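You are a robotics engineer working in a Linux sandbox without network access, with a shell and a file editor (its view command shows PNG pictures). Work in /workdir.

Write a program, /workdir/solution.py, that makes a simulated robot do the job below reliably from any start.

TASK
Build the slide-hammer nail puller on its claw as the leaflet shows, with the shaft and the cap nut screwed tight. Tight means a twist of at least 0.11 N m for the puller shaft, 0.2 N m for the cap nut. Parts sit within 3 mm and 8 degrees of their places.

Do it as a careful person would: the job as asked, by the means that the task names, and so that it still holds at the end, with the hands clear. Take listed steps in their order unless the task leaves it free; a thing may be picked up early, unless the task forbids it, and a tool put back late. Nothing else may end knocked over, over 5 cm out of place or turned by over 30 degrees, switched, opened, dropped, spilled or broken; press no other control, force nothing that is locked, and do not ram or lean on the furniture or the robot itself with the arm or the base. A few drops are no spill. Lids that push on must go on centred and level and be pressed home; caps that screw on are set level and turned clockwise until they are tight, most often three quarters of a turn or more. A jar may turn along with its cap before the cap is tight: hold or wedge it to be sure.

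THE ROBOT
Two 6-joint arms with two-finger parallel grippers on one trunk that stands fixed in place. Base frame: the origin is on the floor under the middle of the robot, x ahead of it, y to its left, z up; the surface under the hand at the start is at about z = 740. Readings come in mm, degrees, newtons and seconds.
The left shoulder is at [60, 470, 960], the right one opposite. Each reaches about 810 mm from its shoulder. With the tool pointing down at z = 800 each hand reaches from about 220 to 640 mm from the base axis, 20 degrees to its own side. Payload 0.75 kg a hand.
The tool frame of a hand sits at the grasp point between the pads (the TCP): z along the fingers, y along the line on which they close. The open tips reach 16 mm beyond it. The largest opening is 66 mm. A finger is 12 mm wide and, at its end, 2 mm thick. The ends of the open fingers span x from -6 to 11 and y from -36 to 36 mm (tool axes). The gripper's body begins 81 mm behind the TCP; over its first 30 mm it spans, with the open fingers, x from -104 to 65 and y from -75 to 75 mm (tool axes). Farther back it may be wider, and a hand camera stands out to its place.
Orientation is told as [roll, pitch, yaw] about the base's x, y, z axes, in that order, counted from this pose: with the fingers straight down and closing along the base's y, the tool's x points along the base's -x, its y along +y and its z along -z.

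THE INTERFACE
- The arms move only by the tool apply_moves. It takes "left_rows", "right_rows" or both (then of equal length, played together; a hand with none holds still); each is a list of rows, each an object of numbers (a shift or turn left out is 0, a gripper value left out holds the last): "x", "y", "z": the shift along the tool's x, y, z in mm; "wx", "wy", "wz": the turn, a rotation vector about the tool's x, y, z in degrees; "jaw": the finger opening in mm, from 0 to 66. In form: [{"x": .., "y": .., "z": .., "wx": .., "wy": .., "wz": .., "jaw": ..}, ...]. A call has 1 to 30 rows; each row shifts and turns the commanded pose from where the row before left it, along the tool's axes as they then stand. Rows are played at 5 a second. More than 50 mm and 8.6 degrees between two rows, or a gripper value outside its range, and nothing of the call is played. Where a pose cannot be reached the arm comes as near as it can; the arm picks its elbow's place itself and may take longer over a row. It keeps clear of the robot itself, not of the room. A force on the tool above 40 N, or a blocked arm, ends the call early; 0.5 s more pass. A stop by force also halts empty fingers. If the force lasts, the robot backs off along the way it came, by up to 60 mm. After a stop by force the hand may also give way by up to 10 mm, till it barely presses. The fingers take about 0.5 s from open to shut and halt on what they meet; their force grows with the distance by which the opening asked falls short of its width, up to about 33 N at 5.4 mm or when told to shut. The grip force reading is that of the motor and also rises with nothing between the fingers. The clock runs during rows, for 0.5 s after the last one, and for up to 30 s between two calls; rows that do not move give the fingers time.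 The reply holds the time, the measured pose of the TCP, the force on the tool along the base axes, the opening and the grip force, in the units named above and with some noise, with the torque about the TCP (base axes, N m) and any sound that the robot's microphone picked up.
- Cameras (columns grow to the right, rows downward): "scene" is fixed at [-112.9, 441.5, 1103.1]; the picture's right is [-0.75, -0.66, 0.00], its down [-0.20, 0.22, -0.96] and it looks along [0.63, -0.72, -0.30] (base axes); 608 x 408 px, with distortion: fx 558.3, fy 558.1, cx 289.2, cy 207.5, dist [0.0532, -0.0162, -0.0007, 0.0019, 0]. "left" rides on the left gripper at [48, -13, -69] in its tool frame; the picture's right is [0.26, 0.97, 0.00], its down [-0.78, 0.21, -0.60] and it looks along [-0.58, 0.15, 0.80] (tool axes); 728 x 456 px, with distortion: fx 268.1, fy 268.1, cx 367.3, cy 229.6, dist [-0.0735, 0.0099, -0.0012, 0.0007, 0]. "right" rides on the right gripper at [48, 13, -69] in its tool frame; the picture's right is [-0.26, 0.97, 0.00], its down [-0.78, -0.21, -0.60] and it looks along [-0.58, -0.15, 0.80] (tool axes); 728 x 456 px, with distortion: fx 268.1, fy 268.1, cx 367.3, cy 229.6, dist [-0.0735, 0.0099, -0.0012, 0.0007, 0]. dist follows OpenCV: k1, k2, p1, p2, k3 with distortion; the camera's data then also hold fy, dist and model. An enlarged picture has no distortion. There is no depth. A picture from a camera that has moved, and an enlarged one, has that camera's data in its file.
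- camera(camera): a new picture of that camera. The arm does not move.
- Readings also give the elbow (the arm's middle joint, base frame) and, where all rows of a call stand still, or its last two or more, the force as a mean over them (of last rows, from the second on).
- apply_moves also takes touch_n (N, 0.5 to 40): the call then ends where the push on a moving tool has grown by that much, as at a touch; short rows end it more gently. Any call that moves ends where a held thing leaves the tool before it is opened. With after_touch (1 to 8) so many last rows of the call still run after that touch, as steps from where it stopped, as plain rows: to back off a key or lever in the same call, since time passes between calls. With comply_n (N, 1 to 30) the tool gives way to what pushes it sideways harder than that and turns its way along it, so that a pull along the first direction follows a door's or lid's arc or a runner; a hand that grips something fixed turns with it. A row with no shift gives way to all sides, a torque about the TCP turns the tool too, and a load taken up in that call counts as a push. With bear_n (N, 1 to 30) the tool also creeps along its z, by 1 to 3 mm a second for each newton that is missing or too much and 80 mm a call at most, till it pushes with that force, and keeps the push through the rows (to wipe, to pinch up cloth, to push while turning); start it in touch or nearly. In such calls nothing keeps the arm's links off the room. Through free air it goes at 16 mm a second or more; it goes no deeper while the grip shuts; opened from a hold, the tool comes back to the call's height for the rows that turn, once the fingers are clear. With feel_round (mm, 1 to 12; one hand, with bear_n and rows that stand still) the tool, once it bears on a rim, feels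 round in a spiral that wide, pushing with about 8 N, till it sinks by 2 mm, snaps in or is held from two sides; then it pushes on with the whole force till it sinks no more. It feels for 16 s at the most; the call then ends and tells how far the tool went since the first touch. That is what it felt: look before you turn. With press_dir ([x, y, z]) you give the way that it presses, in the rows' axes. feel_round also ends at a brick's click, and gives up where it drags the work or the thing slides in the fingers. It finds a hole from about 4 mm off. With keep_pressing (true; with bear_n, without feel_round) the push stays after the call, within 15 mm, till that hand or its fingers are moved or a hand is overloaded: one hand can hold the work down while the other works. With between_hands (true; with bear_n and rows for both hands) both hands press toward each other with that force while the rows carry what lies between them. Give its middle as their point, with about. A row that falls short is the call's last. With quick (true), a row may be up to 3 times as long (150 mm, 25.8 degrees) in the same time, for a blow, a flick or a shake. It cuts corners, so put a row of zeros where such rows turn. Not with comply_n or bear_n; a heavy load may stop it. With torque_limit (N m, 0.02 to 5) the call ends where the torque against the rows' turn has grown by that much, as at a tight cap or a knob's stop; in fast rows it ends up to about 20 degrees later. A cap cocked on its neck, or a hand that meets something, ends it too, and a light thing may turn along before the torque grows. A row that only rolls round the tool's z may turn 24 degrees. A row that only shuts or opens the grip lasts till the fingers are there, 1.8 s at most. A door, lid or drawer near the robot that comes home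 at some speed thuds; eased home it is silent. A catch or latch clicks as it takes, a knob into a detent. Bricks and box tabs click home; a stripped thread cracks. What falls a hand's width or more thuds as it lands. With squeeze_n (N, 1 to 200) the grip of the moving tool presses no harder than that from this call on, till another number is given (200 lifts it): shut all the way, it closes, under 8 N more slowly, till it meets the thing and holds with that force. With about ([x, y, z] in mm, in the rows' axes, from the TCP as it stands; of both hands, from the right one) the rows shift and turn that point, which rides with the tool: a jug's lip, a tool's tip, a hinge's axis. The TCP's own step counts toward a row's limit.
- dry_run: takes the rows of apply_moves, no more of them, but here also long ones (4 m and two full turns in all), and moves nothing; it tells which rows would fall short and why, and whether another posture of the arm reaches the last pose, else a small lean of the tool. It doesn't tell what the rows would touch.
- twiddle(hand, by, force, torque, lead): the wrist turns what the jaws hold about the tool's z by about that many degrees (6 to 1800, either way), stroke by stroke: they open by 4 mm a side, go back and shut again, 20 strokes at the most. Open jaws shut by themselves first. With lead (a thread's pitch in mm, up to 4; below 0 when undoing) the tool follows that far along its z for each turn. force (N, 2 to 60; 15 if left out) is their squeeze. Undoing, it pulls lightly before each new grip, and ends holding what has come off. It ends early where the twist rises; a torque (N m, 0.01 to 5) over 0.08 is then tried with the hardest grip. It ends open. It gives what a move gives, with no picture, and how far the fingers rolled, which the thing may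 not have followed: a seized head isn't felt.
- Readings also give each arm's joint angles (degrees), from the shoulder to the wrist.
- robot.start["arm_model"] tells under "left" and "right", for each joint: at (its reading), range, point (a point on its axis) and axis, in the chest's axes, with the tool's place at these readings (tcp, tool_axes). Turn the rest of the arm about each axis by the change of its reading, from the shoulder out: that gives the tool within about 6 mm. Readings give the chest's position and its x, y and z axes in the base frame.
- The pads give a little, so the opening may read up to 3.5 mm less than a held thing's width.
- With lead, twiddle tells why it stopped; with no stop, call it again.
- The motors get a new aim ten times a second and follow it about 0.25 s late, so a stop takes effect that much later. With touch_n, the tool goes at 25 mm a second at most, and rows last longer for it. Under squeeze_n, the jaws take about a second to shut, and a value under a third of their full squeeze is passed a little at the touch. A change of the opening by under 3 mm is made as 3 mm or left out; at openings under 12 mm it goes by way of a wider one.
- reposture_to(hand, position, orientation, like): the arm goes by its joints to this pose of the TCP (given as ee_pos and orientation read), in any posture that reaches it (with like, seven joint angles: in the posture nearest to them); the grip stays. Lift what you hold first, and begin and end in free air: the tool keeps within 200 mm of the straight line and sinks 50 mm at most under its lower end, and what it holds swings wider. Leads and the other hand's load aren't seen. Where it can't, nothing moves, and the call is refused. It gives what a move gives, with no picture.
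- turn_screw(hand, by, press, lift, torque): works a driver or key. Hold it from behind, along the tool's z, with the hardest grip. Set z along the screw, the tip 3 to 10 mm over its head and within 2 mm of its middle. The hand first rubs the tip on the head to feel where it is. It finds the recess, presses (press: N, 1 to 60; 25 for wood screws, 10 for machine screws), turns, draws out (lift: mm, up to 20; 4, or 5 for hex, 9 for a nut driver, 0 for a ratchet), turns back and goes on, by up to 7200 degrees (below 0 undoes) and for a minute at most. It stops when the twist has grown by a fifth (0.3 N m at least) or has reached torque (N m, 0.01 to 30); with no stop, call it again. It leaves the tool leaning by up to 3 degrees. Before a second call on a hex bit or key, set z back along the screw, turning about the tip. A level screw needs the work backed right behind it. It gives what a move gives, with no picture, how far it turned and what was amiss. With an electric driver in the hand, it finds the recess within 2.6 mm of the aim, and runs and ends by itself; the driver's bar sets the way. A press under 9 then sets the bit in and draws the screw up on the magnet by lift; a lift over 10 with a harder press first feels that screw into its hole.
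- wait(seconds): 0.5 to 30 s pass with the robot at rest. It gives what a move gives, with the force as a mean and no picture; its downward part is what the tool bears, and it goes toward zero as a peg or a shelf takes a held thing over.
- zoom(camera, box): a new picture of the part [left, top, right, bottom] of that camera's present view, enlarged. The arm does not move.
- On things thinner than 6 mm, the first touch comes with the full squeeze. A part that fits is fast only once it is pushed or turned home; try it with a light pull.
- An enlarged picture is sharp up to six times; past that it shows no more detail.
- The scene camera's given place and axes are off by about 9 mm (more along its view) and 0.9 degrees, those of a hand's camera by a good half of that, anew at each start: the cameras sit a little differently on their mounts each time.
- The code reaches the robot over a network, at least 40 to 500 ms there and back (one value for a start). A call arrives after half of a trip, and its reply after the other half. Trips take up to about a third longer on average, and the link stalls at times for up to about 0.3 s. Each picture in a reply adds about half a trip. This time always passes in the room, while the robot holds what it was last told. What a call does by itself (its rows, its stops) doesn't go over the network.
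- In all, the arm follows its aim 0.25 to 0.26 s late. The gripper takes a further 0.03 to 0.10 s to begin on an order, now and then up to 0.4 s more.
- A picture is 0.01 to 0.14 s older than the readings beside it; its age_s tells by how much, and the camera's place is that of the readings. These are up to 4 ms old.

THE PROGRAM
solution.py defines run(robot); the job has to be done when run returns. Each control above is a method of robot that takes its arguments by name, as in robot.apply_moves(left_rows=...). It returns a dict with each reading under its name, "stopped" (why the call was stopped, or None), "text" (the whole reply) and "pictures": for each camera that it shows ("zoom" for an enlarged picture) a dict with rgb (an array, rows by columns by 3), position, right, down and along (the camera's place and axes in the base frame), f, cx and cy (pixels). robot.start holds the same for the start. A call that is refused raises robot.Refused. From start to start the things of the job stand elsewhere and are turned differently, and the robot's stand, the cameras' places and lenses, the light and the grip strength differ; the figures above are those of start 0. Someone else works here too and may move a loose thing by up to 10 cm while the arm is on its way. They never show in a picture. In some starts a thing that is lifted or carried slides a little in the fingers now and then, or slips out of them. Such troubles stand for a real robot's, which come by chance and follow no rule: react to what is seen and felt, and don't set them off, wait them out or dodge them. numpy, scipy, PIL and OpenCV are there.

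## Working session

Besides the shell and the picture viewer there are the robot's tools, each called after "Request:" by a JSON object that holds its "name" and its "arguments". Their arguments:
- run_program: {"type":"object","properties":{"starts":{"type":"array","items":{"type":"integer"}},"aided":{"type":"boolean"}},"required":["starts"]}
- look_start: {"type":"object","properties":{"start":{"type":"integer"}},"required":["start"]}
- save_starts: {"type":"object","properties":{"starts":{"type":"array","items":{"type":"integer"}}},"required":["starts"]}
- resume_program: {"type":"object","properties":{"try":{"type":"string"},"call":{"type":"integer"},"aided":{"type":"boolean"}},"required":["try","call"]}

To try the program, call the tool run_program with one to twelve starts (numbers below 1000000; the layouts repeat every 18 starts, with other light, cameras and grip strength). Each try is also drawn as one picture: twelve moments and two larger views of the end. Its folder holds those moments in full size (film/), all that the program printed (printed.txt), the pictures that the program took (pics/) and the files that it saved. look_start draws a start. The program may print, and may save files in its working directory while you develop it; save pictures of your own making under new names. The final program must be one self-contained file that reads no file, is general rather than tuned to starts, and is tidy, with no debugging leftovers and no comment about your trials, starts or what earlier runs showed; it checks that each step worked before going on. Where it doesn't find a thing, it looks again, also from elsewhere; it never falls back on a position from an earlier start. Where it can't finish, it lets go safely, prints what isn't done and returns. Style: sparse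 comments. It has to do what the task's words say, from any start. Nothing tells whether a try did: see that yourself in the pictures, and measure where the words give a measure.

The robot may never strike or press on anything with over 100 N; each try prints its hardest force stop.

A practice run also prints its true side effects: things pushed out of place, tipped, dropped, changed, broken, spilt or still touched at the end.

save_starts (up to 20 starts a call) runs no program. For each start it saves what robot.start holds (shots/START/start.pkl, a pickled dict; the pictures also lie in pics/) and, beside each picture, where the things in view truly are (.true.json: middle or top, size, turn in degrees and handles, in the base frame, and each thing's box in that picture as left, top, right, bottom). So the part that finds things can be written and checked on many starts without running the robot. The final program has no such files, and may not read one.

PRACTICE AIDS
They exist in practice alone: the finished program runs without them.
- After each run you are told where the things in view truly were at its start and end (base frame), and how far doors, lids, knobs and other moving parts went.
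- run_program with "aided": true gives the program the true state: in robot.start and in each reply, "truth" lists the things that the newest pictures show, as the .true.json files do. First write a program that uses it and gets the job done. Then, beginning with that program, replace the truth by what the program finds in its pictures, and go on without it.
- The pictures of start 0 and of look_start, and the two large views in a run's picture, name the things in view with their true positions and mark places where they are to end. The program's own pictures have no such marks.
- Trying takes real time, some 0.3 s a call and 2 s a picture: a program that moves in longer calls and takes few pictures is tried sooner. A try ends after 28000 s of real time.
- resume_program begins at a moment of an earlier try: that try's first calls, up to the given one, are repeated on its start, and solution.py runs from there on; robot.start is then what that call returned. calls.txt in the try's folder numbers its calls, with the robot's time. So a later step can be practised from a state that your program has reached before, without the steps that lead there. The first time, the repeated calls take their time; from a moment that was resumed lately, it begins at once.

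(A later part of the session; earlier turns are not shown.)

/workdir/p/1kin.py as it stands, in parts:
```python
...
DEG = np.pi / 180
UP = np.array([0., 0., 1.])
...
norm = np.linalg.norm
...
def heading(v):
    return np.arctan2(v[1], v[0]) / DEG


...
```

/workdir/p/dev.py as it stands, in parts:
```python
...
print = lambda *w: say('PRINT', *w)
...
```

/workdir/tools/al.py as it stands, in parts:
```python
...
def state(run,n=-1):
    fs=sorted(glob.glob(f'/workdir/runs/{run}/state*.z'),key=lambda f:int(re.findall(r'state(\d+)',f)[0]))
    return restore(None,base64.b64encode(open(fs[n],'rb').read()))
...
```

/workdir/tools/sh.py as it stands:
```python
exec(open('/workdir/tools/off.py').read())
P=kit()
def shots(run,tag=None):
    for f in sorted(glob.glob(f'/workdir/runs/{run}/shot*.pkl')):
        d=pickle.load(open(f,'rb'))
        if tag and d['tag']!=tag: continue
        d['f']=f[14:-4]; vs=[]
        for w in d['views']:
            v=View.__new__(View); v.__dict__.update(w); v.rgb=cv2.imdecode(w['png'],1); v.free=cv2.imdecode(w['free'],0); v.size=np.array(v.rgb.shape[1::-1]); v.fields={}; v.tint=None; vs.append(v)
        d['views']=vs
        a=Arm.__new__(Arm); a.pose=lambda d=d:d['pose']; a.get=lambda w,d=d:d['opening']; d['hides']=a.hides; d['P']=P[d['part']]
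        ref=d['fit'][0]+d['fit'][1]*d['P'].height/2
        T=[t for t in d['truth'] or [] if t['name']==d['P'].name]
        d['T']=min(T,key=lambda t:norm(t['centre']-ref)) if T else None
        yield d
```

```bash
cd /workdir; cat p/4cal.py p/6bench.py
```

```text
# ---------------------------------------------------------------- calibration

def mask_fingers(views):
    """Marks what the open fingers leave free: they are dark in most of a hand's pictures."""
    grey = np.median([cv2.cvtColor(v.rgb, cv2.COLOR_RGB2GRAY) for v in views], 0)
    dark = ndimage.binary_opening(grey < 0.55 * np.median(grey[:len(grey) // 4]), iterations=2)
    return (~ndimage.binary_dilation(ndimage.binary_closing(np.pad(dark, 9, 'edge'), iterations=8)[9:-9, 9:-9],
                                     iterations=6)).astype(np.uint8)


def feature_tracks(views):
    """Picture number, point number and undistorted place of features seen three times or more."""
    sift = cv2.SIFT_create(1800, contrastThreshold=0.01, enable_precise_upscale=True)
    places, looks = [], []
    for v in views:
        keys, look = sift.detectAndCompute(cv2.cvtColor(v.rgb, cv2.COLOR_RGB2GRAY), v.free)
        places.append(v.undistort([k.pt for k in keys]))
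        looks.append(np.sqrt(look / look.sum(1, keepdims=True)))
    first = np.cumsum([0] + [len(p) for p in places])
    links = []
    for i, j in itertools.combinations(range(len(views)), 2):
        like = looks[i] @ looks[j].T
        a, b = np.arange(len(like)), like.argmax(1)
        best, mutual = like[a, b], like.argmax(0)[b] == a
        like[a, b] = 0
        good = mutual & (1 - best < 0.6 * (1 - like.max(1)))
        a, b = a[good], b[good]
        if len(a) < 20:
            continue
        E, kept = cv2.findEssentialMat(places[i][a], places[j][b], np.eye(3), cv2.RANSAC, 0.999, 0.003)
        if E is None or E.shape != (3, 3) or kept.sum() < 18:
            continue
        if min(norm(rotvec(R @ views[i].R.T @ views[j].R)) for R in cv2.decomposeEssentialMat(E)[:2]) < 14 * DEG:
            links.append(np.c_[a + first[i], b + first[j]][kept[:, 0] > 0])
    if not links:
        raise Trouble('the pictures of the bench do not match')
    links = np.concatenate(links).T
    point = connected_components(sparse.coo_matrix((np.ones(links.shape[1]), links), (first[-1],) * 2), False)[1]
    view = np.repeat(np.arange(len(views)), np.diff(first))
    count = np.bincount(point)
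    distinct = np.bincount(np.unique(np.c_[point, view], axis=0)[:, 0])
    good = ((count >= 3) & (count == distinct))[point]
    return view[good], np.unique(point[good], return_inverse=True)[1], np.concatenate(places)[good]


def blocks(values, columns, width):
    """A sparse matrix with one small block in each block row."""
    n, rows, cols = values.shape
    return sparse.bsr_matrix((values, columns, np.arange(n + 1)), (n * rows, width * cols)).tocsr()


def calibrate(arms, views):
    """Bundle adjustment of both arms' joint zeros, shoulder poses and camera mounts. Returns the features' places."""
    view, point, seen = feature_tracks(views)
    n, m = len(views), point.max() + 1
    spread = np.r_[np.tile(np.repeat([1, 2.5, 1.5, .3, 5, .7], 3), 2), np.tile(np.repeat([.25, .04], 3), n)]
    x = np.r_[arms[0].errors, arms[1].errors, np.zeros(6 * n)]

    def cameras(x):
        errors = dict(zip(arms, x[:36].reshape(2, 18)))
        P, R = map(np.array, zip(*(v.arm.camera(v.q, errors[v.arm]) for v in views)))
        slip = x[36:].reshape(n, 6)
        return P + slip[:, :3], turn(slip[:, 3:] * DEG) @ R

    def per_point(values):
        total = np.zeros((m,) + values.shape[1:])
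        np.add.at(total, point, values)
        return total

    P, R = cameras(x)
    moved = (cameras(x + 0.01 * step) for step in np.eye(len(x))[:36])
    basis = np.c_[np.array([np.c_[p - P, rotvec(r @ inv(R)) / DEG].ravel() / 0.01 for p, r in moved]).T, np.eye(6 * n)]
    rays = unit(np.einsum('nij,nj->ni', R[view], np.c_[seen, np.ones(len(seen))]))
    across = np.eye(3) - rays[:, :, None] * rays[:, None]
    X = np.linalg.solve(per_point(across) + 1e-6 * np.eye(3), per_point(across @ P[view, :, None]))[..., 0]
    sound = (np.linalg.eigvalsh(per_point(across))[:, 0] > 0.03)[point]
    for step in range(28):
        arm = X[point] - P[view]
        Y = np.einsum('nji,nj->ni', R[view], arm)
        sound &= (per_point(1. * (Y[:, 2] < 60)) == 0)[point]
        Y[:, 2] = np.maximum(Y[:, 2], 60)
        miss = (Y[:, :2] / Y[:, 2:] - seen) * views[0].focal
        weight = sound / np.hypot(1, norm(miss, axis=1) / max(0.5, 20 * 0.75 ** step)) / 0.4
        J = np.concatenate([np.broadcast_to(np.eye(2), (len(Y), 2, 2)), -Y[:, :2, None] / Y[:, 2:, None]], 2)
        J = J @ inv(R[view]) * (weight * views[0].focal[0] / Y[:, 2])[:, None, None]
        A, B = blocks(np.concatenate([-J, np.cross(J, arm[:, None]) * DEG], 2), view, n), blocks(J, point, m)
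        V = blocks(np.linalg.inv(per_point(inv(J) @ J) + 1e-4 * np.eye(3)), np.arange(m), m)
        W, e = A.T @ B, (miss * weight[:, None]).ravel()
        S, g = (A.T @ A - W @ V @ W.T).toarray(), A.T @ e - W @ (V @ (B.T @ e))
        dx = -np.linalg.solve(basis.T @ S @ basis + np.diag(spread ** -2), basis.T @ g + x / spread ** 2)
        X -= (V @ (B.T @ e + W.T @ (basis @ dx))).reshape(m, 3)
        x += dx
        P, R = cameras(x)
    arms[0].errors, arms[1].errors = x[:18], x[18:36]
    for v, p, r in zip(views, P, R):
        v.p, v.R = p, r
    support = np.bincount(view, sound & (norm(miss, axis=1) < 1), n)
    say('calibration', support.astype(int), np.median(norm(miss, axis=1)).round(2), 'slip', x[36:].reshape(n, 6).std(0), '\n', x[:18], '\n', x[18:36])  #dbg
    if any(sum(s > 25 for s, v in zip(support, views) if v.arm is a) < 7 for a in arms):
        raise Trouble('the arms could not be calibrated')
    return X[per_point(1. * (sound & (norm(miss, axis=1) < 1))) >= 3]


def level_bench(arms, views, feet):
    """Shifts and tilts the calibrated frame so that the feet of the standing parts lie on the bench."""
    middle = feet.mean(0)

    def misfit(u):
        return np.r_[(feet[:, 2] - TABLE + u[0] + np.cross(np.r_[u[1:], 0] * DEG, feet - middle)[:, 2]) / 0.5, u[1:] / 0.5]
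    u = least_squares(misfit, np.zeros(3), loss='soft_l1').x
    tilt = turn(np.r_[u[1:], 0] * DEG)
    say('level', u, misfit(u) * .5)  #dbg

    def moved(X):
        return (X - middle) @ tilt.T + middle + u[0] * UP
    for arm in arms:
        arm.errors[6:9] = moved(arm.shoulder + arm.errors[6:9]) - arm.shoulder
        arm.errors[9:12] = rotvec(tilt @ turn(arm.errors[9:12] * DEG)) / DEG
    for v in views:
        v.p, v.R = moved(v.p), tilt @ v.R


# ---------------------------------------------------------------- the parts and the bench

class Part:
    """A turned part. Its origin is the middle of its lower face; colour is counted from the bench's wood."""

    def __init__(self, name, width, height, bore=0, colour=(0, 0, 0), profile=None, squeeze=200, heavy=False):
        self.name, self.radius, self.height, self.bore, self.colour = name, width / 2, height, bore / 2, np.array(colour)
        r, b = self.radius, self.bore
        self.profile = profile or [(b, 2), (b, 1), (b + 1, 0), (r - .8, 0), (r, .8), (r, height - .8), (r - .8, height),
                                   (b + 1, height), (b, height - 1), (b, height - 2)]
        self.steps = [(r, 0, height)]
        self.squeeze, self.heavy = squeeze, heavy
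        self.origin, self.axis, self.near, self.misses = None, UP, None, []
        self.spot = self.hold = None  # while held: its origin in the tool's axes, and those axes in its own

    def at(self, height):
        return self.origin + self.axis * height

    def middle(self):
        return self.at(self.height / 2)

    def upright(self):
        return abs(self.axis[2]) > 0.7

    def shell(self):
        """Points on the held part, in the tool's axes."""
        around = rot(2, np.arange(8) * np.pi / 4)[..., 0]
        points = [r * around + z * UP for r, a, b in self.steps for z in np.linspace(a, b, 2 + int(b - a) // 40)]
        return self.spot + np.concatenate(points) @ self.hold

    def distance(self, along, across):
        """From the surface, negative inside, for points given in the part's own axes."""
        gaps = [(across - r, abs(along - (a + b) / 2) - (b - a) / 2) for r, a, b in self.steps]
        return np.min([np.where((u > 0) & (v > 0), np.hypot(u, v), np.maximum(u, v)) for u, v in gaps], 0)

    def gap(self, X):
        along = (X - self.origin) @ self.axis
        return self.distance(along, np.sqrt(np.maximum(np.sum((X - self.origin) ** 2, -1) - along ** 2, 0)))


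ROD = [(6, 23), (6, 145), (4, 145), (4, 220), (3.8, 220), (3.8, 230), (3, 231), (0, 231)]
STUD = [(10, -10), (10, 0), (3.8, 0), (3.8, 11), (3, 12), (0, 12)]
HEX, SHOULDER, CLAW_TOP, PITCH = 22., 145., TABLE + 30, 1.25


def kit():
    """The parts in the leaflet's order."""
    ferrule, grip = (26, 9, 9, (-.26, .09, -.69)), (28, 19, 9, (-.45, .19, .04))
    shaft = Part('puller shaft', 18, 231, 0, (0, -.12, .2), [(0, 0), (9.2, 0), (9.2, HEX), (6, HEX)] + ROD[1:])
    shaft.steps = [(9.2, 0, HEX), (6, 0, SHOULDER), (4, 0, shaft.height)]
    cap = Part('cap nut', 28, 20, 0, (-.44, -.14, .28), [(0, 0), (14, 0), (14, 13), (10.8, 18), (0, 20)])
    shaft.thread, cap.thread = 5., 7.  # how far they go down as they are screwed on
    return [shaft,
            Part('anvil ring', 30, 9, 13, (.25, -.13, .21)),
            Part('rubber buffer', 26, 10, 13, (-.82, -.12, .23), squeeze=9),
            Part('sliding weight', 38, 58, 13, (-.18, .66, .18), heavy=True),
            Part('stop collar', 34, 12, 9, (-.17, -.5, .62)),
            Part('brass ferrule', *ferrule), Part('leather grip', *grip),
            Part('white spacer', 28, 8, 9, (.54, -.16, .24)),
            Part('leather grip', *grip), Part('brass ferrule', *ferrule), cap]


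CELL = 2.
GRID = np.dstack(np.meshgrid(np.arange(120, 800, CELL), np.arange(-600, 600, CELL), indexing='ij'))


def level(z, step=1):
    xy = GRID[::step, ::step]
    return np.dstack([xy, np.full(xy.shape[:2], z)])


def tint(view):
    """Brightness, redness and blueness per pixel, counted from those of the bench's wood."""
    c = np.log(cv2.GaussianBlur(view.rgb.astype(np.float32), (0, 0), 0.7) + 8)
    c = np.dstack([c.mean(2), c[..., 0] - c[..., 1], c[..., 2] - c[..., 1]])
    uv = view.project(level(TABLE, 3))
    bench = view.sample(uv[view.shows(uv)], c)
    warm = bench[(bench[:, 1] > 0) & (bench[:, 1] < 0.5) & (bench[:, 2] < -0.12)]
    if len(warm) > 20:
        c -= np.median(warm[warm[:, 0] > np.percentile(warm[:, 0], 93) - 0.7], 0)
    return c


def laid_out(view, z):
    """A picture's tints, laid out on the level z; NaN where it does not show that level."""
    if view.tint is None:
        view.tint = tint(view)
    X = level(z)
    uv = view.project(X)
    good = view.shows(uv) & (unit(view.p - X)[..., 2] > 0.5)
    return np.where(good[..., None], view.sample(uv, view.tint), np.float32(np.nan))


def top_view(views, z):
    layers = np.array([laid_out(v, z) for v in views])
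    layers.sort(0)
    count = np.isfinite(layers).sum(0, keepdims=True)
    return sum(np.take_along_axis(layers, k, 0)[0] for k in (np.maximum(count - 1, 0) // 2, count // 2)) / 2


def likeness(image, colour):
    spread = np.r_[0.45, 0.06 + 0.25 * abs(colour[1:])]
    return np.nan_to_num(np.exp(-0.5 * np.sum(((image - colour) / spread) ** 2, -1))).astype(np.float32)


def peaks(score, count, floor):
    found = np.argwhere((score == ndimage.maximum_filter(score, 11)) & (score > floor))
    return [tuple(at) for at in found[np.argsort(-score[tuple(found.T)])[:count]]]


def best_views(views, point, count=5):
    seeing = [v for v in views if v.shows(v.project(point + 14 * np.r_[np.eye(3), -np.eye(3)])).all()]
    return sorted(seeing, key=lambda v: norm(v.p - point) / v.focal[0] / max(unit(v.p - point)[2], 0.1) ** 0.5)[:count]


def find_upright(parts, views, floor=0.5, avoid=(), rise=1):
    """Places of standing parts by colour and outline: a list of (part, origin)."""
    d = norm(np.dstack(np.mgrid[-14:15, -14:15]) * CELL, axis=2)
    images, spots = {}, []
    for part in {p.name: p for p in parts}.values():
        z = 10 * round(part.height / 10)
        if z not in images:
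            images[z] = top_view(views, TABLE + z)
        face, around = (d > part.bore + 1) & (d < part.radius - 1), (d > part.radius + 3) & (d < part.radius + 11)
        score = cv2.filter2D(likeness(images[z], part.colour), -1, face / face.sum() - around / around.sum())
        for at in peaks(score, 4, 0.12):
            guess = np.r_[GRID[at], TABLE]
            seeing = best_views(views, guess + part.height * UP)
            if seeing and all(norm(guess[:2] - p[:2]) > gap for p, gap in avoid):
                origin, _, share = fit(part.profile, seeing, guess, shift=(6, 6, rise))
                if share > floor:
                    spots.append((part.name, origin, share + 0.15 * score[at]))
    say('spots', [(n[:7], o[:2].round().tolist(), round(float(s), 2)) for n, o, s in spots])  #dbg
    places = [next(i for i, other in enumerate(spots) if norm(other[1] - spot[1]) < 15) for spot in spots]
    worth, which = np.zeros((len(parts), len(spots))), {}
    for (name, origin, value), place in zip(spots, places):
        for i, part in enumerate(parts):
            if part.name == name and value > worth[i, place]:
                worth[i, place], which[i, place] = value, origin
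    return [(parts[i], which[i, j]) for i, j in zip(*linear_sum_assignment(-worth)) if worth[i, j] > 0]


def blobs(part, views, free):
    """Places on the free bench that show a patch of the part's colour."""
    like = likeness(top_view(views, TABLE + part.radius), part.colour)
    patch, around = (cv2.GaussianBlur(like, (0, 0), k * part.radius / CELL) for k in (0.45, 1.5))
    return [np.r_[GRID[at], TABLE] for at in peaks((patch - around) * free, 5, 0.07)]


def find_resting(part, views, place):
    """Tries all ways in which a part can rest near the place: upright, on its side or its head, flat or propped up."""
    sides = rot(2, np.arange(0, 180 if part.bore else 360, 30) * DEG)[..., 0]
    options = []
    for axis, propped in itertools.product([UP, *sides] + [-UP] * (not part.bore), (0, 1)):
        rise, lean = 1 + 6 * propped, 20 * propped
        middle = place + (5 * propped + (part.height / 2 if axis[2] else part.radius)) * UP
        spans = ((9, 9, rise), (lean, lean)) if axis[2] else ((9, rise, 9), (lean, 17))
        origin, axis, share = fit(part.profile, views, middle - axis * part.height / 2, axis, *spans)
        options.append((share - 0.05 * propped, origin, axis))
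    say('resting', [round(float(o[0]), 2) for o in options])  #dbg
    _, origin, axis = max(options, key=lambda option: option[0])
    span = (6, 6, 0.5) if abs(axis[2]) > 0.7 else (6, 0.5, 6)
    singly = [fit(part.profile, [view], origin, axis, span) for view in views]  # the views may disagree by some mm
    return np.mean([f[2] for f in singly]), np.median([f[0] for f in singly], 0), axis


def match_lying(part, like, middle, angle, span):
    """Shifts and turns the silhouette of a lying part to where it covers its colour best."""
    along, across = np.mgrid[-6.5:part.height + 7:1 + part.height // 100, -part.radius - 6:part.radius + 6.1]
    gap = part.distance(along, abs(across))
    flat = np.c_[along[gap < 6] - part.height / 2, across[gap < 6]]
    inside = np.clip(0.5 - gap[gap < 6], 0, 1)
    weight = inside / inside.sum() - (1 - inside) / (1 - inside).sum()
    rng = np.random.default_rng(0)
    for scale in 0.6 ** np.arange(6):
        trials = np.r_[np.zeros((1, 3)), rng.uniform(-1, 1, (200, 3)) * span * scale]
        middles, angles = middle + trials[:, :2] @ rot(2, -angle)[:2, :2], angle + trials[:, 2] * DEG
        cells = (middles[:, None] + flat @ rot(2, -angles)[:, :2, :2] - GRID[0, 0]) / CELL
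        score = ndimage.map_coordinates(like, np.moveaxis(cells, 2, 0), order=1) @ weight
        middle, angle = middles[score.argmax()], angles[score.argmax()]
    return score.max(), middle, angle


def find_lying(part, views, heights, free=1):
    """Poses of a part on its side with its axis at one of the heights, as (score, origin, axis), best first."""
    offsets = np.dstack(np.mgrid[-60:61, -60:61]) * CELL
    width = 5 if part.height > 100 else part.radius - 3
    options = []
    for z in heights:
        layers, angles, score = [laid_out(v, z) for v in views], np.arange(0, 180, 6) * DEG, []
        count = np.maximum(sum(np.isfinite(layer[..., 0]) for layer in layers), min(3, len(views)))
        like = np.float32(sum(likeness(layer, part.colour) for layer in layers) / count)
        for angle in angles:
            along, across = np.moveaxis(offsets @ rot(2, angle)[:2, :2], 2, 0)
            bars = [1. * ((abs(along) < part.height / 2) & (abs(across - c) < width)) for c in (0, 2 * width + 8, -2 * width - 8)]
            middle, one, other = (cv2.filter2D(like, -1, bar / bar.sum()) for bar in bars)
            score.append(middle - np.maximum(one, other))
        for at in peaks(np.max(score, 0) * free, 2, 0.1):
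            for back in (0, np.pi):
                span = 4 + part.height / 12, 4, min(25, 900 / part.height)
                value, middle, angle = match_lying(part, like, GRID[at], angles[np.argmax(score, 0)[at]] + back, span)
                axis = rot(2, angle)[:, 0]
                options.append((value, np.r_[middle, z] - axis * part.height / 2, axis))
    say('lying', [(round(float(s), 2), o.round().tolist(), round(heading(a))) for s, o, a in options])  #dbg
    return sorted(options, key=lambda option: -option[0])


def find_plate(views):
    """Middle, size and turn of the blue plate that holds the claw."""
    blue = ndimage.binary_fill_holes(ndimage.binary_opening(top_view(views, TABLE + 8)[..., 2] > 0.16, iterations=2))
    labels, count = ndimage.label(blue)
    boxes = [cv2.minAreaRect(GRID[labels == k + 1].astype(np.float32)) for k in range(count)]
    box = min(boxes, key=lambda b: norm(np.sort(b[1]) - [90, 110]), default=None)
    if box is None or norm(np.sort(box[1]) - [90, 110]) > 25:
        raise Trouble('the plate of the claw is not seen')
    return box


def carve(views, features):
    """Heights, on every third grid line, of all that no picture sees the bench's wood through."""
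    heights = np.full(level(0, 3).shape[:2], TABLE)
    woods = [cv2.erode(v.free * ((norm(v.tint[..., 1:], axis=2) < 0.11) & (v.tint[..., 0] > -0.65)), np.ones((2, 2)))
             for v in views]
    for z in TABLE + np.arange(4, 190, 10):
        solid = sum(v.sample(v.project(level(z, 3)), wood) for v, wood in zip(views, woods)) == 0
        heights[solid & (heights >= z - 15)] = z + 6
    near_edge = np.argmax((heights == TABLE).mean(1) > 0.4)
    heights[:near_edge + 3] = TABLE
    heights[GRID[::3, 0, 0] < TRUNK_FRONT] = TRUNK_TOP
    tall, count = ndimage.label(heights > TABLE + 185)
    owner = ndimage.map_coordinates(tall, ((features[:, :2] - GRID[0, 0]) / (3 * CELL)).T, order=0, mode='nearest')
    for k in range(1, count + 1):
        heights[tall == k] = TABLE + 290
        X = features[(owner == k) & (features[:, 2] > TABLE + 15)]
        if len(X) > 40:  # a printed board that leans is drawn in by the plane of its features
            middle = np.median(X, 0)
            plane = least_squares(lambda u: (X - middle) @ [u[0], u[1], -1] + u[2], np.zeros(3), loss='soft_l1')
            if np.mean(abs(plane.fun) < 6) > 0.7:
                board = (GRID[::3, ::3][tall == k] - middle[:2]) @ plane.x[:2] + plane.x[2] + middle[2]
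                heights[tall == k] = np.clip(board + 15, TABLE + 15, TABLE + 290)
    return heights
```

```bash
cd /workdir; sed -n 385,432p p/8job.py
```

```text
        return bool(ways)

    def fetch(self, part):
        """Takes the part up in a grip fit for mounting and returns the arm."""
        for margin in 7, 2, 7:
            way = self.direct_grip(part, part.origin, part.axis, 17) or self.direct_grip(part, part.origin, part.axis, margin)
            if way:
                self.pick(way, part)
                return way.arm
            if not self.relay(part, margin):
                foot = part.middle()[2] - (part.height / 2 if part.upright() else part.radius)
                self.room.cut((part.gap(level(foot, 3)) < 28) & (self.room.heights < TABLE + 35), foot - 3)
        raise Trouble(f'no hand can get at the {part.name}')

    def measure(self, way, part, views):
        """Sees how the held part lies in the fingers now. False if the pictures do not show it."""
        arm, slant = way.arm, 7 if part is self.shaft else 12
        steady, shifted = (fit(part.profile, views, *arm.held(), (wide, wide, deep), (lean, lean), arm.hides)
                           for wide, deep, lean in ((5, 9, 2), (7.5, 17, slant)))
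        origin, axis, share = shifted if shifted[2] > steady[2] + 0.06 else steady
        shot('align', arm, part, views, origin, axis, share)  #dbg
        if share > 0.3:
            arm.take(part, origin, axis)
            way.spot, way.hold = part.spot, part.hold
        return share > 0.3

    def top_profile(self, part):
        """The top of the part's post, with the ring that is to lie under the part if that is up there."""
        if part is self.shaft:
            return STUD
        seat, below = self.seat(part), self.parts[self.parts.index(part) - 1]
        bare = max(seat, self.shaft.height - 45)
        ring = [(below.radius, seat - below.height), (below.radius, seat - .8), (below.radius - .8, seat)] * (seat == bare)
        return ring + [(4, bare)] + [corner for corner in ROD if corner[1] > bare]

    def align(self, way, part, swing):
        """Measures the held part and the tip that it goes on, and aims the way at that. False if either is not seen."""
        arm, other, post = way.arm, self.room.other(way.arm), self.post(part)
        tip, facing, size = post.at(post.height), arm.facing(), min(part.height, 70) / 2
        first = self.room.look(other, tip, across(facing + swing, facing), 10, jaw=66)
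        views = [other.zoom(tip + (size - 2) * UP, 30 + size)]
        if post is self.stud:
            self.room.look(other, tip, across(first, facing), 10)
        views.append((other if post is self.stud else arm).zoom(tip + (size - 2) * UP, 30 + size))
        if not self.measure(way, part, views):
            return False
        span = 5 + abs(swing) / 6
        foot, _, share = fit(self.top_profile(part), views, np.r_[post.origin[:2], CLAW_TOP], post.axis, (span, span, 2),
```

```bash
cd /workdir; ls runs | tail -12; grep -v ' way ' runs/028_start106/log.txt | cut -c1-220 | sed -n 1,75p; cat tools/mock2.py; cat tools/al.py
```

```text
027_start46
027_start48
028_start100
028_start101
028_start102
028_start103
028_start104
028_start105
028_start106
028_start107
028_start108
028_start109
85 calibration [197 128 135 156 334 130 199 219 110  59 177 254 196 161 241 347 118 292 210 119  77 210] 0.24 slip [0.1 0.1 0.1 0.  0.  0. ] 
 [ 0.5 -0.2 -0.2 -1.8 -1.4  1.1 -0.1  2.6 -0.2 -0.2 -0.2  0.   0.4  0.1 -5.6  0.4 -0.5  0.1] 
 [-1.2 -0.8  0.2  3.7 -1.7 -2.2  0.1 -2.6  0.2  0.2  0.1 -0.1 -4.1 -3.4 -4.7 -0.  -0.3 -0.1]
85 spots [('anvil r', [493.0, 81.0], 0.77), ('anvil r', [385.0, -250.0], 0.73), ('rubber ', [507.0, 171.0], 0.87), ('rubber ', [422.0, 77.0], 0.65), ('sliding', [400.0, -116.0], 0.78), ('stop co', [565.0, 184.0], 0.84), 
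85 level [-3.3  0.   0.3] [-0.   0.2 -0.4  0.1 -0.6 -0.   1.8 -0.4 -0.1  0.5  0.   0.3]
85 spots [('anvil r', [493.0, 81.0], 0.77), ('anvil r', [385.0, -250.0], 0.74), ('rubber ', [507.0, 171.0], 0.88), ('rubber ', [422.0, 77.0], 0.64), ('sliding', [400.0, -116.0], 0.79), ('stop co', [565.0, 184.0], 0.84), 
85 lying [(0.4, [342.0, -175.0, 760.0], 90), (0.53, [343.0, 57.0, 760.0], -90), (0.06, [790.0, 127.0, 760.0], 95), (0.21, [761.0, 396.0, 760.0], -83), (0.35, [348.0, -168.0, 748.0], 90), (0.44, [348.0, 62.0, 748.0], -90)
85 STATE 48 puller shaft
119 confirm 0 puller shaft share 0.47 moved [-1.2 -2.8  0. ] lean [ 0.1 -0.   0. ]
129 picked puller shaft right F [-1.1 -0.8  3.4] T [-0.04, 0.03, -0.01] o 11.3  []
131 mount puller shaft right 48.0 [ -0.  -0. -15.] -1 35.6
139 flip right [ 52.   32.9  96.   16.2 -12.   45.2] [416.2 -17.5 842.5]
161 align 1 puller shaft share 0.57 moved [ 2.1 -0.  -1. ] lean [-0.2  0.2 -0. ]
161 post 0.56 [-0.1  1.1  0.4] [-0.1  1.1 12.4]
170 align 2 puller shaft share 0.52 moved [-0.7 -4.1 -2.1] lean [ 0.8  0.1 -0. ]
170 post 0.56 [0.1 0.2 0.1] [ 0.1  0.2 12.1]
175 align 3 puller shaft share 0.58 moved [-0.3  1.5  0.6] lean [ 0.3 -0.9  0. ]
175 post 0.56 [-0.   0.5 -0.1] [-0.   0.5 11.9]
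182 slid [-1.8  0.2  0.7] 0.5
182 threaded [ 2.7  1.2 11.7] puller shaft right F [0.6 1.3 2.9] T [-0.04, 0.03, -0.03] o 11.3  []
189 align 4 puller shaft share 0.63 moved [ 2.  -4.3 -0.8] lean [ 0.4  0.3 -0. ]
189 post 0.55 [ 1.1 -1.5 -0.5] [ 1.1 -1.5 11.5]
195 align 5 puller shaft share 0.59 moved [-0.5  1.7  0.5] lean [ 0.1 -0.4  0. ]
195 post 0.53 [ 1.  -1.6 -0.5] [ 1.  -1.6 11.5]
201 slid [-3.   1.   0.2] 0.5
201 threaded [ 1.7  1.5 12. ] puller shaft right F [-5.3 -2.9  2.5] T [-0.17, 0.11, -0.02] o 11.3  []
208 align 6 puller shaft share 0.56 moved [-4.6  4.2 -0.1] lean [ 1.3 -1.6 -0. ]
208 post 0.57 [ 1.1 -2.5 -0.4] [ 1.1 -2.5 11.6]
213 align 7 puller shaft share 0.65 moved [-0.9  3.   0.6] lean [ 0.8 -2.1 -0. ]
213 post 0.56 [ 1.4 -2.8 -0.2] [ 1.4 -2.8 11.8]
216 PRINT Trying again: the puller shaft does not go on.
226 flip right [52.2 32.6 95.1 21.3 12.  33.3] [469.6  -1.8 896.1]
248 confirm 8 puller shaft share 0.43 moved [-0.5  0.   0. ] lean [4.4 0.2 0. ]
258 search 9 puller shaft share 0 moved None lean [-4.4 57.1 57.3]
258 lying [(0.21, [371.0, -165.0, 760.0], 99), (0.23, [338.0, 58.0, 760.0], -82), (0.07, [257.0, -55.0, 760.0], 92), (0.11, [257.0, 117.0, 760.0], -90), (0.06, [393.0, -185.0, 748.0], 105), (0.06, [332.0, 16.0, 748.0], -
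270 search 10 puller shaft share 0 moved None lean [-4.4 57.1 57.3]
270 lying [(0.14, [367.0, -168.0, 760.0], 97), (0.13, [347.0, 9.0, 760.0], -82), (0.14, [361.0, -135.0, 760.0], 94), (0.13, [347.0, 12.0, 760.0], -82), (0.06, [278.0, -166.0, 748.0], 115), (0.08, [203.0, 42.0, 748.0], -7
288 search 11 puller shaft share 0 moved None lean [-4.4 57.1 57.3]
288 lying [(0.19, [368.0, -96.0, 760.0], 103), (0.24, [338.0, 52.0, 760.0], -80), (0.18, [371.0, -114.0, 760.0], 103), (0.24, [338.0, 51.0, 760.0], -80), (0.11, [382.0, -103.0, 748.0], 105), (0.15, [345.0, 43.0, 748.0], 
307 search 12 puller shaft share 0 moved None lean [-4.4 57.1 57.3]
307 lying []
326 search 13 puller shaft share 0 moved None lean [-4.4 57.1 57.3]
326 lying []
344 search 14 puller shaft share 0 moved None lean [-4.4 57.1 57.3]
344 lying []
361 search 15 puller shaft share 0 moved None lean [-4.4 57.1 57.3]
361 lying [(0.09, [230.0, 429.0, 760.0], 88), (0.01, [246.0, 740.0, 760.0], -89), (0.1, [229.0, 400.0, 760.0], 88), (0.08, [256.0, 597.0, 760.0], -100), (0.09, [234.0, 342.0, 748.0], 91), (0.07, [232.0, 570.0, 748.0], -8
373 search 16 puller shaft share 0 moved None lean [-4.4 57.1 57.3]
373 lying []
393 search 17 puller shaft share 0 moved None lean [-4.4 57.1 57.3]
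393 lying [(0.11, [259.0, 442.0, 760.0], 90), (0.09, [257.0, 645.0, 760.0], -89), (0.11, [258.0, 442.0, 760.0], 90), (0.09, [255.0, 663.0, 760.0], -88), (0.11, [256.0, 448.0, 748.0], 90), (0.07, [254.0, 669.0, 748.0], -8
411 search 18 puller shaft share 0 moved None lean [-4.4 57.1 57.3]
411 lying [(0.25, [355.0, -111.0, 760.0], 96), (0.3, [339.0, 62.0, 760.0], -86), (0.1, [340.0, -150.0, 748.0], 91), (0.16, [331.0, 73.0, 748.0], -87)]
411 lying 19 puller shaft share 0.49 moved [0. 0. 0.] lean [0. 0. 0.]
424 confirm 20 puller shaft share 0.44 moved [ 0.3 -4.8  0. ] lean [-0.2 -0.   0. ]
433 picked puller shaft right F [-0.5  1.1  5.6] T [-0.12, 0.07, 0.01] o 11.3  []
435 mount puller shaft right 48.0 [ -0.  -0. -15.] -1 34.7
443 flip right [ 51.5  30.7  95.7  20.  -12.   32.4] [418.6 -16.5 853. ]
464 align 21 puller shaft share 0.54 moved [ 1.9 -0.9 -4.8] lean [-0.7  0.2  0. ]
464 post 0.6 [-0.2  0.6  0.1] [-0.2  0.6 12.1]
473 align 22 puller shaft share 0.51 moved [-0.5 -3.7 -1.9] lean [ 0.5  0.4 -0. ]
473 post 0.56 [ 0.6 -0.9 -0.5] [ 0.6 -0.9 11.5]
479 align 23 puller shaft share 0.56 moved [ 1.6 -1.8  0.9] lean [-0.  -0.4  0. ]
479 post 0.56 [ 0.9 -1.6 -0.5] [ 0.9 -1.6 11.5]
486 slid [-1.6 -0.7 -0.1] 0.49
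486 threaded [ 2.2  1.8 11.5] puller shaft right F [-0.3  0.4  2.8] T [-0.13, 0.15, -0.06] o 11.3  []
492 align 24 puller shaft share 0.58 moved [ 0.7 -2.3 -0.5] lean [ 1.   0.2 -0. ]
492 post 0.54 [-0.2  0.6 -0.1] [-0.2  0.6 11.9]
498 align 25 puller shaft share 0.57 moved [-0.5  0.9  0.5] lean [-0.1 -0.3  0. ]
498 post 0.58 [ 0.1  0.2 -0.1] [ 0.1  0.2 11.9]
505 slid [-3.   2.6  0.7] 0.57
505 threaded [ 2.1  2.5 11.6] puller shaft right F [1.6 2.5 3.4] T [0.0, 0.01, -0.05] o 11.3  []
513 align 26 puller shaft share 0.59 moved [-3.   3.4 -0.4] lean [ 0.8 -1.4 -0. ]
513 post 0.56 [ 1.2 -1.8 -0.3] [ 1.2 -1.8 11.7]
519 align 27 puller shaft share 0.65 moved [-1.1  2.9  0.3] lean [ 0.4 -1.5  0. ]
# replays the survey of a run from its pictures, then plays the job with ideal arms: python tools/mock2.py 025_start21
exec(open('/workdir/tools/off.py').read())
import resource
from PIL import Image
def mem(): return resource.getrusage(0).ru_maxrss//1024
class Mock:
    class Refused(Exception): pass
    def __init__(s,start): s.start=start; s.t=0
def follow(self,path,jaw=None,hold=1,**o):
    path=np.array(path); assert np.isfinite(path).all(); rb=self.robot
    rb.t+=0.2*(len(path)+hold)+0.8; self.goal=self.q=path[-1].copy()
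    if jaw is not None:
        self.jaw=jaw; P=getattr(rb,'part',None)
        self.reply[self.name+'_opening']=jaw or ((16.7 if self.pose()[0][2]<800 and P in [j.shaft] and P.upright() else 12) if P is j.shaft else 2*P.radius-1)
    elif self.jaw==0 and 16<self.reply[self.name+'_opening']<18: self.reply[self.name+'_opening']+=.3
    self.reply['time']=rb.t
Arm.follow=follow; Arm.flip=lambda s,q:follow(s,[q])
def note(*a): pass
def hook(*a): pass
def shot(*a): pass
VERB='-v' in sys.argv
def say(*a):
    if VERB and a[0] in ('mount','reach','relay','ROUTE'): print(' ',*[round(float(w),1) if isinstance(w,float) else w for w in a][:6],end=';')
def confirm(s,arm,part):
    if VERB: print(' |',part.name[:5],arm.name[0],round(np.arccos(-arm.pose()[1][2,2])/DEG),end='')
Job.confirm=confirm; Arm.zoom=lambda *a:None; Job.check_seat=lambda s,a,p:None; Way.twist=lambda w:(0.5 if w.arm.jaw==0 and j.height(w.arm.robot.part)<j.seat(w.arm.robot.part)+.01 else 0)
Job.persist=_persist
m0=Job.pick
def pick(s,w,p): s.arms[0].robot.part=p; m0(s,w,p)
Job.pick=pick; fit0=fit
def pic(f):
    d=json.load(open(f[:-4]+'.json')); d['rgb']=np.array(Image.open(f).convert('RGB')); return d
def photos(run):
    F=sorted(glob.glob(f'/workdir/runs/{run}/pics/*.png')); S={f.split('_')[-1][:-4]:pic(f) for f in F[:3]}
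    start=pickle.load(open('/workdir/shots/21/start.pkl','rb')); k=run.split('start')[1]
    if glob.glob(f'/workdir/shots/{k}/start.pkl'): start=pickle.load(open(f'/workdir/shots/{k}/start.pkl','rb'))
    else: raise SystemExit('save_starts first')
    return start,[pic(f) for f in F[3:25]]
def photograph(self,shift):
    views=[]; it=iter(PICS)
    for arm in self.arms:
        own=[]; arm.goal=arm.q=HOME.copy(); arm.jaw=66
        for x,y,z,az,tilt,roll in SURVEY:
            own.append(View(next(it))); own[-1].q=arm.solve(np.array([x,y*arm.side,z]),tool(-az*arm.side,tilt,-roll*arm.side))
        arm.free=mask_fingers(own)
        for v in own:
            v.free=arm.free; p,R=v.p,v.R
            for _ in range(4): v.p,v.R=p,R; arm.adopt(v,v.q)
            views.append(v)
    return views
Job.photograph=photograph
if __name__=='__main__':
  for run in [a for a in sys.argv[1:] if a[0]!='-']:
    start,PICS=photos(run); rb=Mock(start); j=Job(rb); fit=fit0
    for a in j.arms: a.reply=dict(a.reply)
    t=time.time(); print(run,'mem',mem(),end=' '); j.survey(); print('survey',round(time.time()-t),'mem',mem(),j.stud.origin); t=time.time()
    fit=lambda prof,v,o,a,*r,**kw:(o,a,.7); j.survey=lambda:0; j.pictures=lambda *a,**k:[]
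    j.run(); print('\n robot',round(rb.t),'cpu',round(time.time()-t),'mem',mem())
exec(open('/workdir/tools/sh.py').read())
import base64,os,re
def state(run,n=-1):
    fs=sorted(glob.glob(f'/workdir/runs/{run}/state*.z'),key=lambda f:int(re.findall(r'state(\d+)',f)[0]))
    return restore(None,base64.b64encode(open(fs[n],'rb').read()))
def holder(d,job):
    a=Arm.__new__(Arm); a.pose=lambda:d['pose']; a.get=lambda w:d['opening']; a.load=d['P']; a.take(d['P'],*d['guess']); return a
```

```bash
cd /workdir; cat tools/sh.py tools/off.py; cat > /tmp/t1.py <<'E'
exec(open('/workdir/tools/al.py').read())
for run in ['028_start%d'%k for k in range(100,110)]:
    out=[]
    for d in shots(run,'align'):
        if d['part']==0:
            out.append([(round(heading(v.R[:,2])),round(np.arcsin(-v.R[2,2])/DEG),round(norm(v.p-d['fit'][0]))) for v in d['views']])
    j=state(run,0); d=[d for d in shots(run,'align')][0]
    print(run,j.stud.origin,d['arm'],round(heading(np.cross(d['pose'][1][:,1],UP))),out[:5])
E
python /tmp/t1.py
```

```text
exec(open('/workdir/tools/off.py').read())
P=kit()
def shots(run,tag=None):
    for f in sorted(glob.glob(f'/workdir/runs/{run}/shot*.pkl')):
        d=pickle.load(open(f,'rb'))
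        if tag and d['tag']!=tag: continue
        d['f']=f[14:-4]; vs=[]
        for w in d['views']:
            v=View.__new__(View); v.__dict__.update(w); v.rgb=cv2.imdecode(w['png'],1); v.free=cv2.imdecode(w['free'],0); v.size=np.array(v.rgb.shape[1::-1]); v.fields={}; v.tint=None; vs.append(v)
        d['views']=vs
        a=Arm.__new__(Arm); a.pose=lambda d=d:d['pose']; a.get=lambda w,d=d:d['opening']; d['hides']=a.hides; d['P']=P[d['part']]
        ref=d['fit'][0]+d['fit'][1]*d['P'].height/2
        T=[t for t in d['truth'] or [] if t['name']==d['P'].name]
        d['T']=min(T,key=lambda t:norm(t['centre']-ref)) if T else None
        yield d
import glob,json,time,sys,pickle
exec(''.join(open(f).read() for f in sorted(glob.glob('/workdir/p/[0-9]*.py'))+['/workdir/p/dev.py']))
del print; say=print
def truth(k):
    T={}
    for f in glob.glob(f'/workdir/shots/{k%18}/pics/*.true.json'):
        d=json.load(open(f))
        for t in (d if isinstance(d,list) else d.get('things',d)): T[(t['name'],tuple(t.get('centre',t.get('middle'))))]=1
    return [(n,np.array(c)) for n,c in sorted(T)]
class Rb: pass
def load(k,cal=True):
    f=sorted(glob.glob(f'/workdir/runs/*_start{k}/survey.pkl'))[-1]; start,out=pickle.load(open(f,'rb')); rb=Rb(); rb.start=start
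    arms=[Arm(rb,h) for h in('left','right')]; A={a.name:a for a in arms}; views=[]
    for h,r,pic in out: A[h].reply=r; A[h].note_mount(View(pic))
    for h,r,pic in out: A[h].reply=r; views.append(A[h].adopt(View(pic)))
    for a in arms: a.free=mask_fingers([v for v in views if v.arm is a])
    for v in views: v.free=v.arm.free
    c=f'/tmp/cal{k}.pkl'
    if cal=='new' or not glob.glob(c):
        X=calibrate(arms,views); pickle.dump(([a.errors for a in arms],[(v.p,v.R) for v in views],X),open(c,'wb'))
    E,PR,arms[0].X=pickle.load(open(c,'rb'))
    for a,e in zip(arms,E): a.errors=e
    for v,(p,R) in zip(views,PR): v.p,v.R=p,R
    return arms,views
def save(ims,f='/tmp/a.png',W=1500):
    x=y=h=0;pos=[]; ims=[np.clip(i if i.ndim==3 else np.dstack([i]*3),0,255).astype(np.uint8) for i in ims]
    for i in ims:
        if x+i.shape[1]>W: x=0;y+=h;h=0
        pos.append((x,y));x+=i.shape[1]+3;h=max(h,i.shape[0]+3)
    M=np.zeros((y+h,max(p[0]+i.shape[1] for p,i in zip(pos,ims)),3),np.uint8)
    for (x,y),i in zip(pos,ims): M[y:y+i.shape[0],x:x+i.shape[1]]=i
    cv2.imwrite(f,M[...,::-1])
ALL=[0,1,3,5,7,9,11,13,15,16]

def draw(v,items,reach=None,px=360,at=None):
    im=v.rgb; x0=y0=0; sc=1
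    if reach:
        c=v.project(at); d=reach*v.focal[0]/norm(at-v.p); sc=px/(2*d); x0,y0=c-d
        im=cv2.warpAffine(im,np.array([[sc,0,-x0*sc],[0,sc,-y0*sc]]),(px,px),flags=cv2.INTER_CUBIC)
    im=np.ascontiguousarray((255*(im/255.)**.7).astype(np.uint8))
    for (prof,o,a),col in zip(items,[(0,255,0),(255,0,255),(0,200,255)]):
        R=frame(a); X,T,w=outline(prof,(v.p-o)@R)
        for u in (v.project(o+X@R.T)-[x0,y0])*sc: cv2.circle(im,(int(u[0]*16),int(u[1]*16)),12,col,-1,cv2.LINE_AA,4)
    return im
028_start100 [454.  -91.4 770.4] right 38 [[(-31, -7, 241), (-91, 10, 235)]]
028_start101 [ 448.1 -100.3  770. ] right 37 [[(-31, -8, 240), (-91, 10, 234)]]
028_start102 [452.9 -99.8 770.5] right 38 [[(-31, -8, 236), (-91, -8, 235)]]
028_start103 [ 451.4 -102.1  770.3] right 37 [[(-31, -7, 239), (-92, -8, 231)]]
028_start104 [449.4 -96.6 770.4] right 38 [[(-31, -7, 231), (-92, -8, 278)], [(-51, -7, 234), (-91, -8, 281)]]
028_start105 [552.2   2.5 770. ] right 42 [[(-21, -8, 243), (-81, -8, 240)], [(-40, -7, 243), (-81, -8, 243)]]
028_start106 [508.  -50.7 770.4] right 42 [[(-22, -8, 245), (-82, 9, 239)], [(-42, -7, 245), (-41, -7, 245)], [(-42, -7, 241), (-42, -7, 241)], [(-42, -7, 248), (-42, -7, 248)], [(-42, -7, 243), (-42, -7, 243)]]
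028_start107 [ 453.4 -147.8  770.3] right 37 [[(-31, -8, 232), (-91, -8, 277)], [(-51, -7, 232), (-91, -8, 279)]]
028_start108 [ 452.5 -153.6  770. ] right 38 [[(-31, -8, 228), (-91, -8, 274)]]
028_start109 [451.8 -96.6 770.6] right 38 [[(-31, -8, 238), (-91, -8, 233)]]
```

```bash
cd /workdir; for k in 100 101 102 103 104 105 106 107 108 109; do echo == $k; grep -E ' home |  push|stopped' runs/028_start$k/log.txt | cut -c1-150; done
```

```text
== 100
1432 home [ 0.2 -4.6 -0. ]
1442   push [-0.5 -0.1 -0.1] [ 0.2  4.8 -3.3]
1443   push [-1.1 -0.1 -0.2] [ 1.8  5.7 -4.6]
1443   push [-1.1 -0.3 -0.2] [ 1.   5.4 -5.4]
1444   push [-1.3 -0.6 -0.1] [ 2.5  7.3 -4.7]
1445   push [-1.4 -1.4 -0. ] [ 3.8  8.4 -5.9]
1446   push [-1.4 -1.7  0. ] [ 4.8 10.2 -6.5]
1446   push [-1.8 -1.9  0.1] [ 5.5 10.7 -7.3]
1447   push [-2.1 -2.4  0.1] [ 6.  12.4 -9.6]
1448   push [-2.6 -3.   0. ] [  7.6  13.8 -10. ]
1449   push [-2.8 -3.5  0.1] [  8.3  14.3 -11.2]
1450   push [-2.9 -3.8  0.1] [ 10.   16.5 -11.7]
1465 home [ 0.1 -3.1 -0. ]
1479   push [-0.4 -0.2 -0.1] [ 1.1  5.5 -4.9]
1480   push [-0.7 -0.4  0.1] [ 2.6  7.6 -5. ]
1480   push [-0.8 -0.6  0.1] [ 4.   8.1 -7. ]
1481   push [-0.9 -0.9  0.2] [ 4.5  9.1 -7. ]
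1482   push [-2.  -2.   0.1] [ 4.9 10.  -5.9]
1483   push [-2.2 -2.2  0.1] [ 4.2 10.5 -6.9]
1484   push [-2.8 -2.4 -0. ] [ 5.5 11.2 -8.5]
1484   push [-3.  -2.8  0. ] [ 6.5 12.3 -9. ]
1485   push [-2.9 -3.6  0.3] [  8.6  14.9 -11.2]
1486   push [-3.1 -4.   0.3] [  9.3  14.7 -10.5]
1501 home [ 0.  -1.3 -0. ]
== 101
1437 home [0.  1.4 0. ]
1448   push [ 0.2  0.1 -0. ] [ -9.1 -10.    1.3]
1449   push [0.6 0.5 0.1] [-11.9 -11.6   4. ]
1450   push [0.8 0.8 0. ] [-12.9 -13.4   5.2]
1451   push [1. 1. 0.] [-12.9 -13.9   3.4]
1452   push [1.6 1.4 0. ] [-16.2 -16.    7.5]
1453   push [1.7 1.6 0. ] [-15.2 -16.9   6.2]
1453   push [2.  1.9 0. ] [-18.6 -19.8   7.6]
1467 home [-0.  -1.2 -0. ]
== 102
1189 home [-0.  -0.3 -0. ]
== 103
1577 home [-0.  -0.7 -0. ]
== 104
1447 home [ 0.  -0.4 -0. ]
== 105
833 left arm stopped stopped in row 6 (left hand): the arm was blocked; the commanded pose is now the measured one [630.9  85.  829.6]
836 left arm stopped stopped in row 10 (left hand): the arm was blocked; the commanded pose is now the measured one [630.8  87.8 827.9]
840 left arm stopped stopped in row 13 (left hand): the arm was blocked; the commanded pose is now the measured one [630.3  88.1 828.1]
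844 left arm stopped stopped in row 19 (left hand): the arm was blocked; the commanded pose is now the measured one [628.8  87.8 827.9]
1948 home [-0.  -1.7 -0. ]
1960   push [ 0.3 -0.3  0. ] [-13.   12.4   1.5]
1961   push [ 0.5 -0.4 -0. ] [-13.2  14.4   2.4]
1962   push [ 0.3 -0.6 -0.3] [-16.6  14.9   1.7]
1963   push [ 0.9 -1.3 -0.4] [-24.1  24.8   4.3]
1964   push [ 1.2 -1.6 -0.5] [-24.8  25.    4.9]
1966 left arm stopped stopped in row 1 (left hand): the force on the tool passed its limit at 40 N (the readings are from after the  [551.5   7.7 848.
1966   push [ 1.2 -0.9 -0.4] [-12.7  13.6   2.9]
1967   push [ 1.2 -0.8 -0.3] [-18.2  15.    0.9]
1968   push [ 1.2 -0.8 -0.2] [-19.8  18.5   1. ]
1984 home [-0.  -0.6 -0. ]
== 106
1895 home [ 0.  -1.2 -0. ]
1905   push [-0.   0.2 -0.1] [-4.3 -1.  -4.5]
1906   push [-0.3  0.1 -0.1] [-1.1  2.4 -3.7]
1907   push [-0.4  0.1 -0.1] [-0.1  2.9 -4.5]
1908   push [-0.7 -0.1 -0.1] [ 2.2  6.1 -6.1]
1909   push [-0.9 -0.5 -0. ] [ 4.2  7.1 -6.6]
1909   push [-1.2 -0.6 -0. ] [ 4.5  8.5 -6.7]
1910   push [-1.8 -1.4  0. ] [ 5.8  9.9 -7.4]
1911   push [-2.  -1.6  0.1] [ 5.9  9.7 -7.1]
1927 home [ 0.  -0.7 -0. ]
== 107
1657 home [-0.  -0.2 -0. ]
== 108
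1306 home [ 0.  -0.6 -0. ]
== 109
1300 home [-0.  -0.1 -0. ]
```

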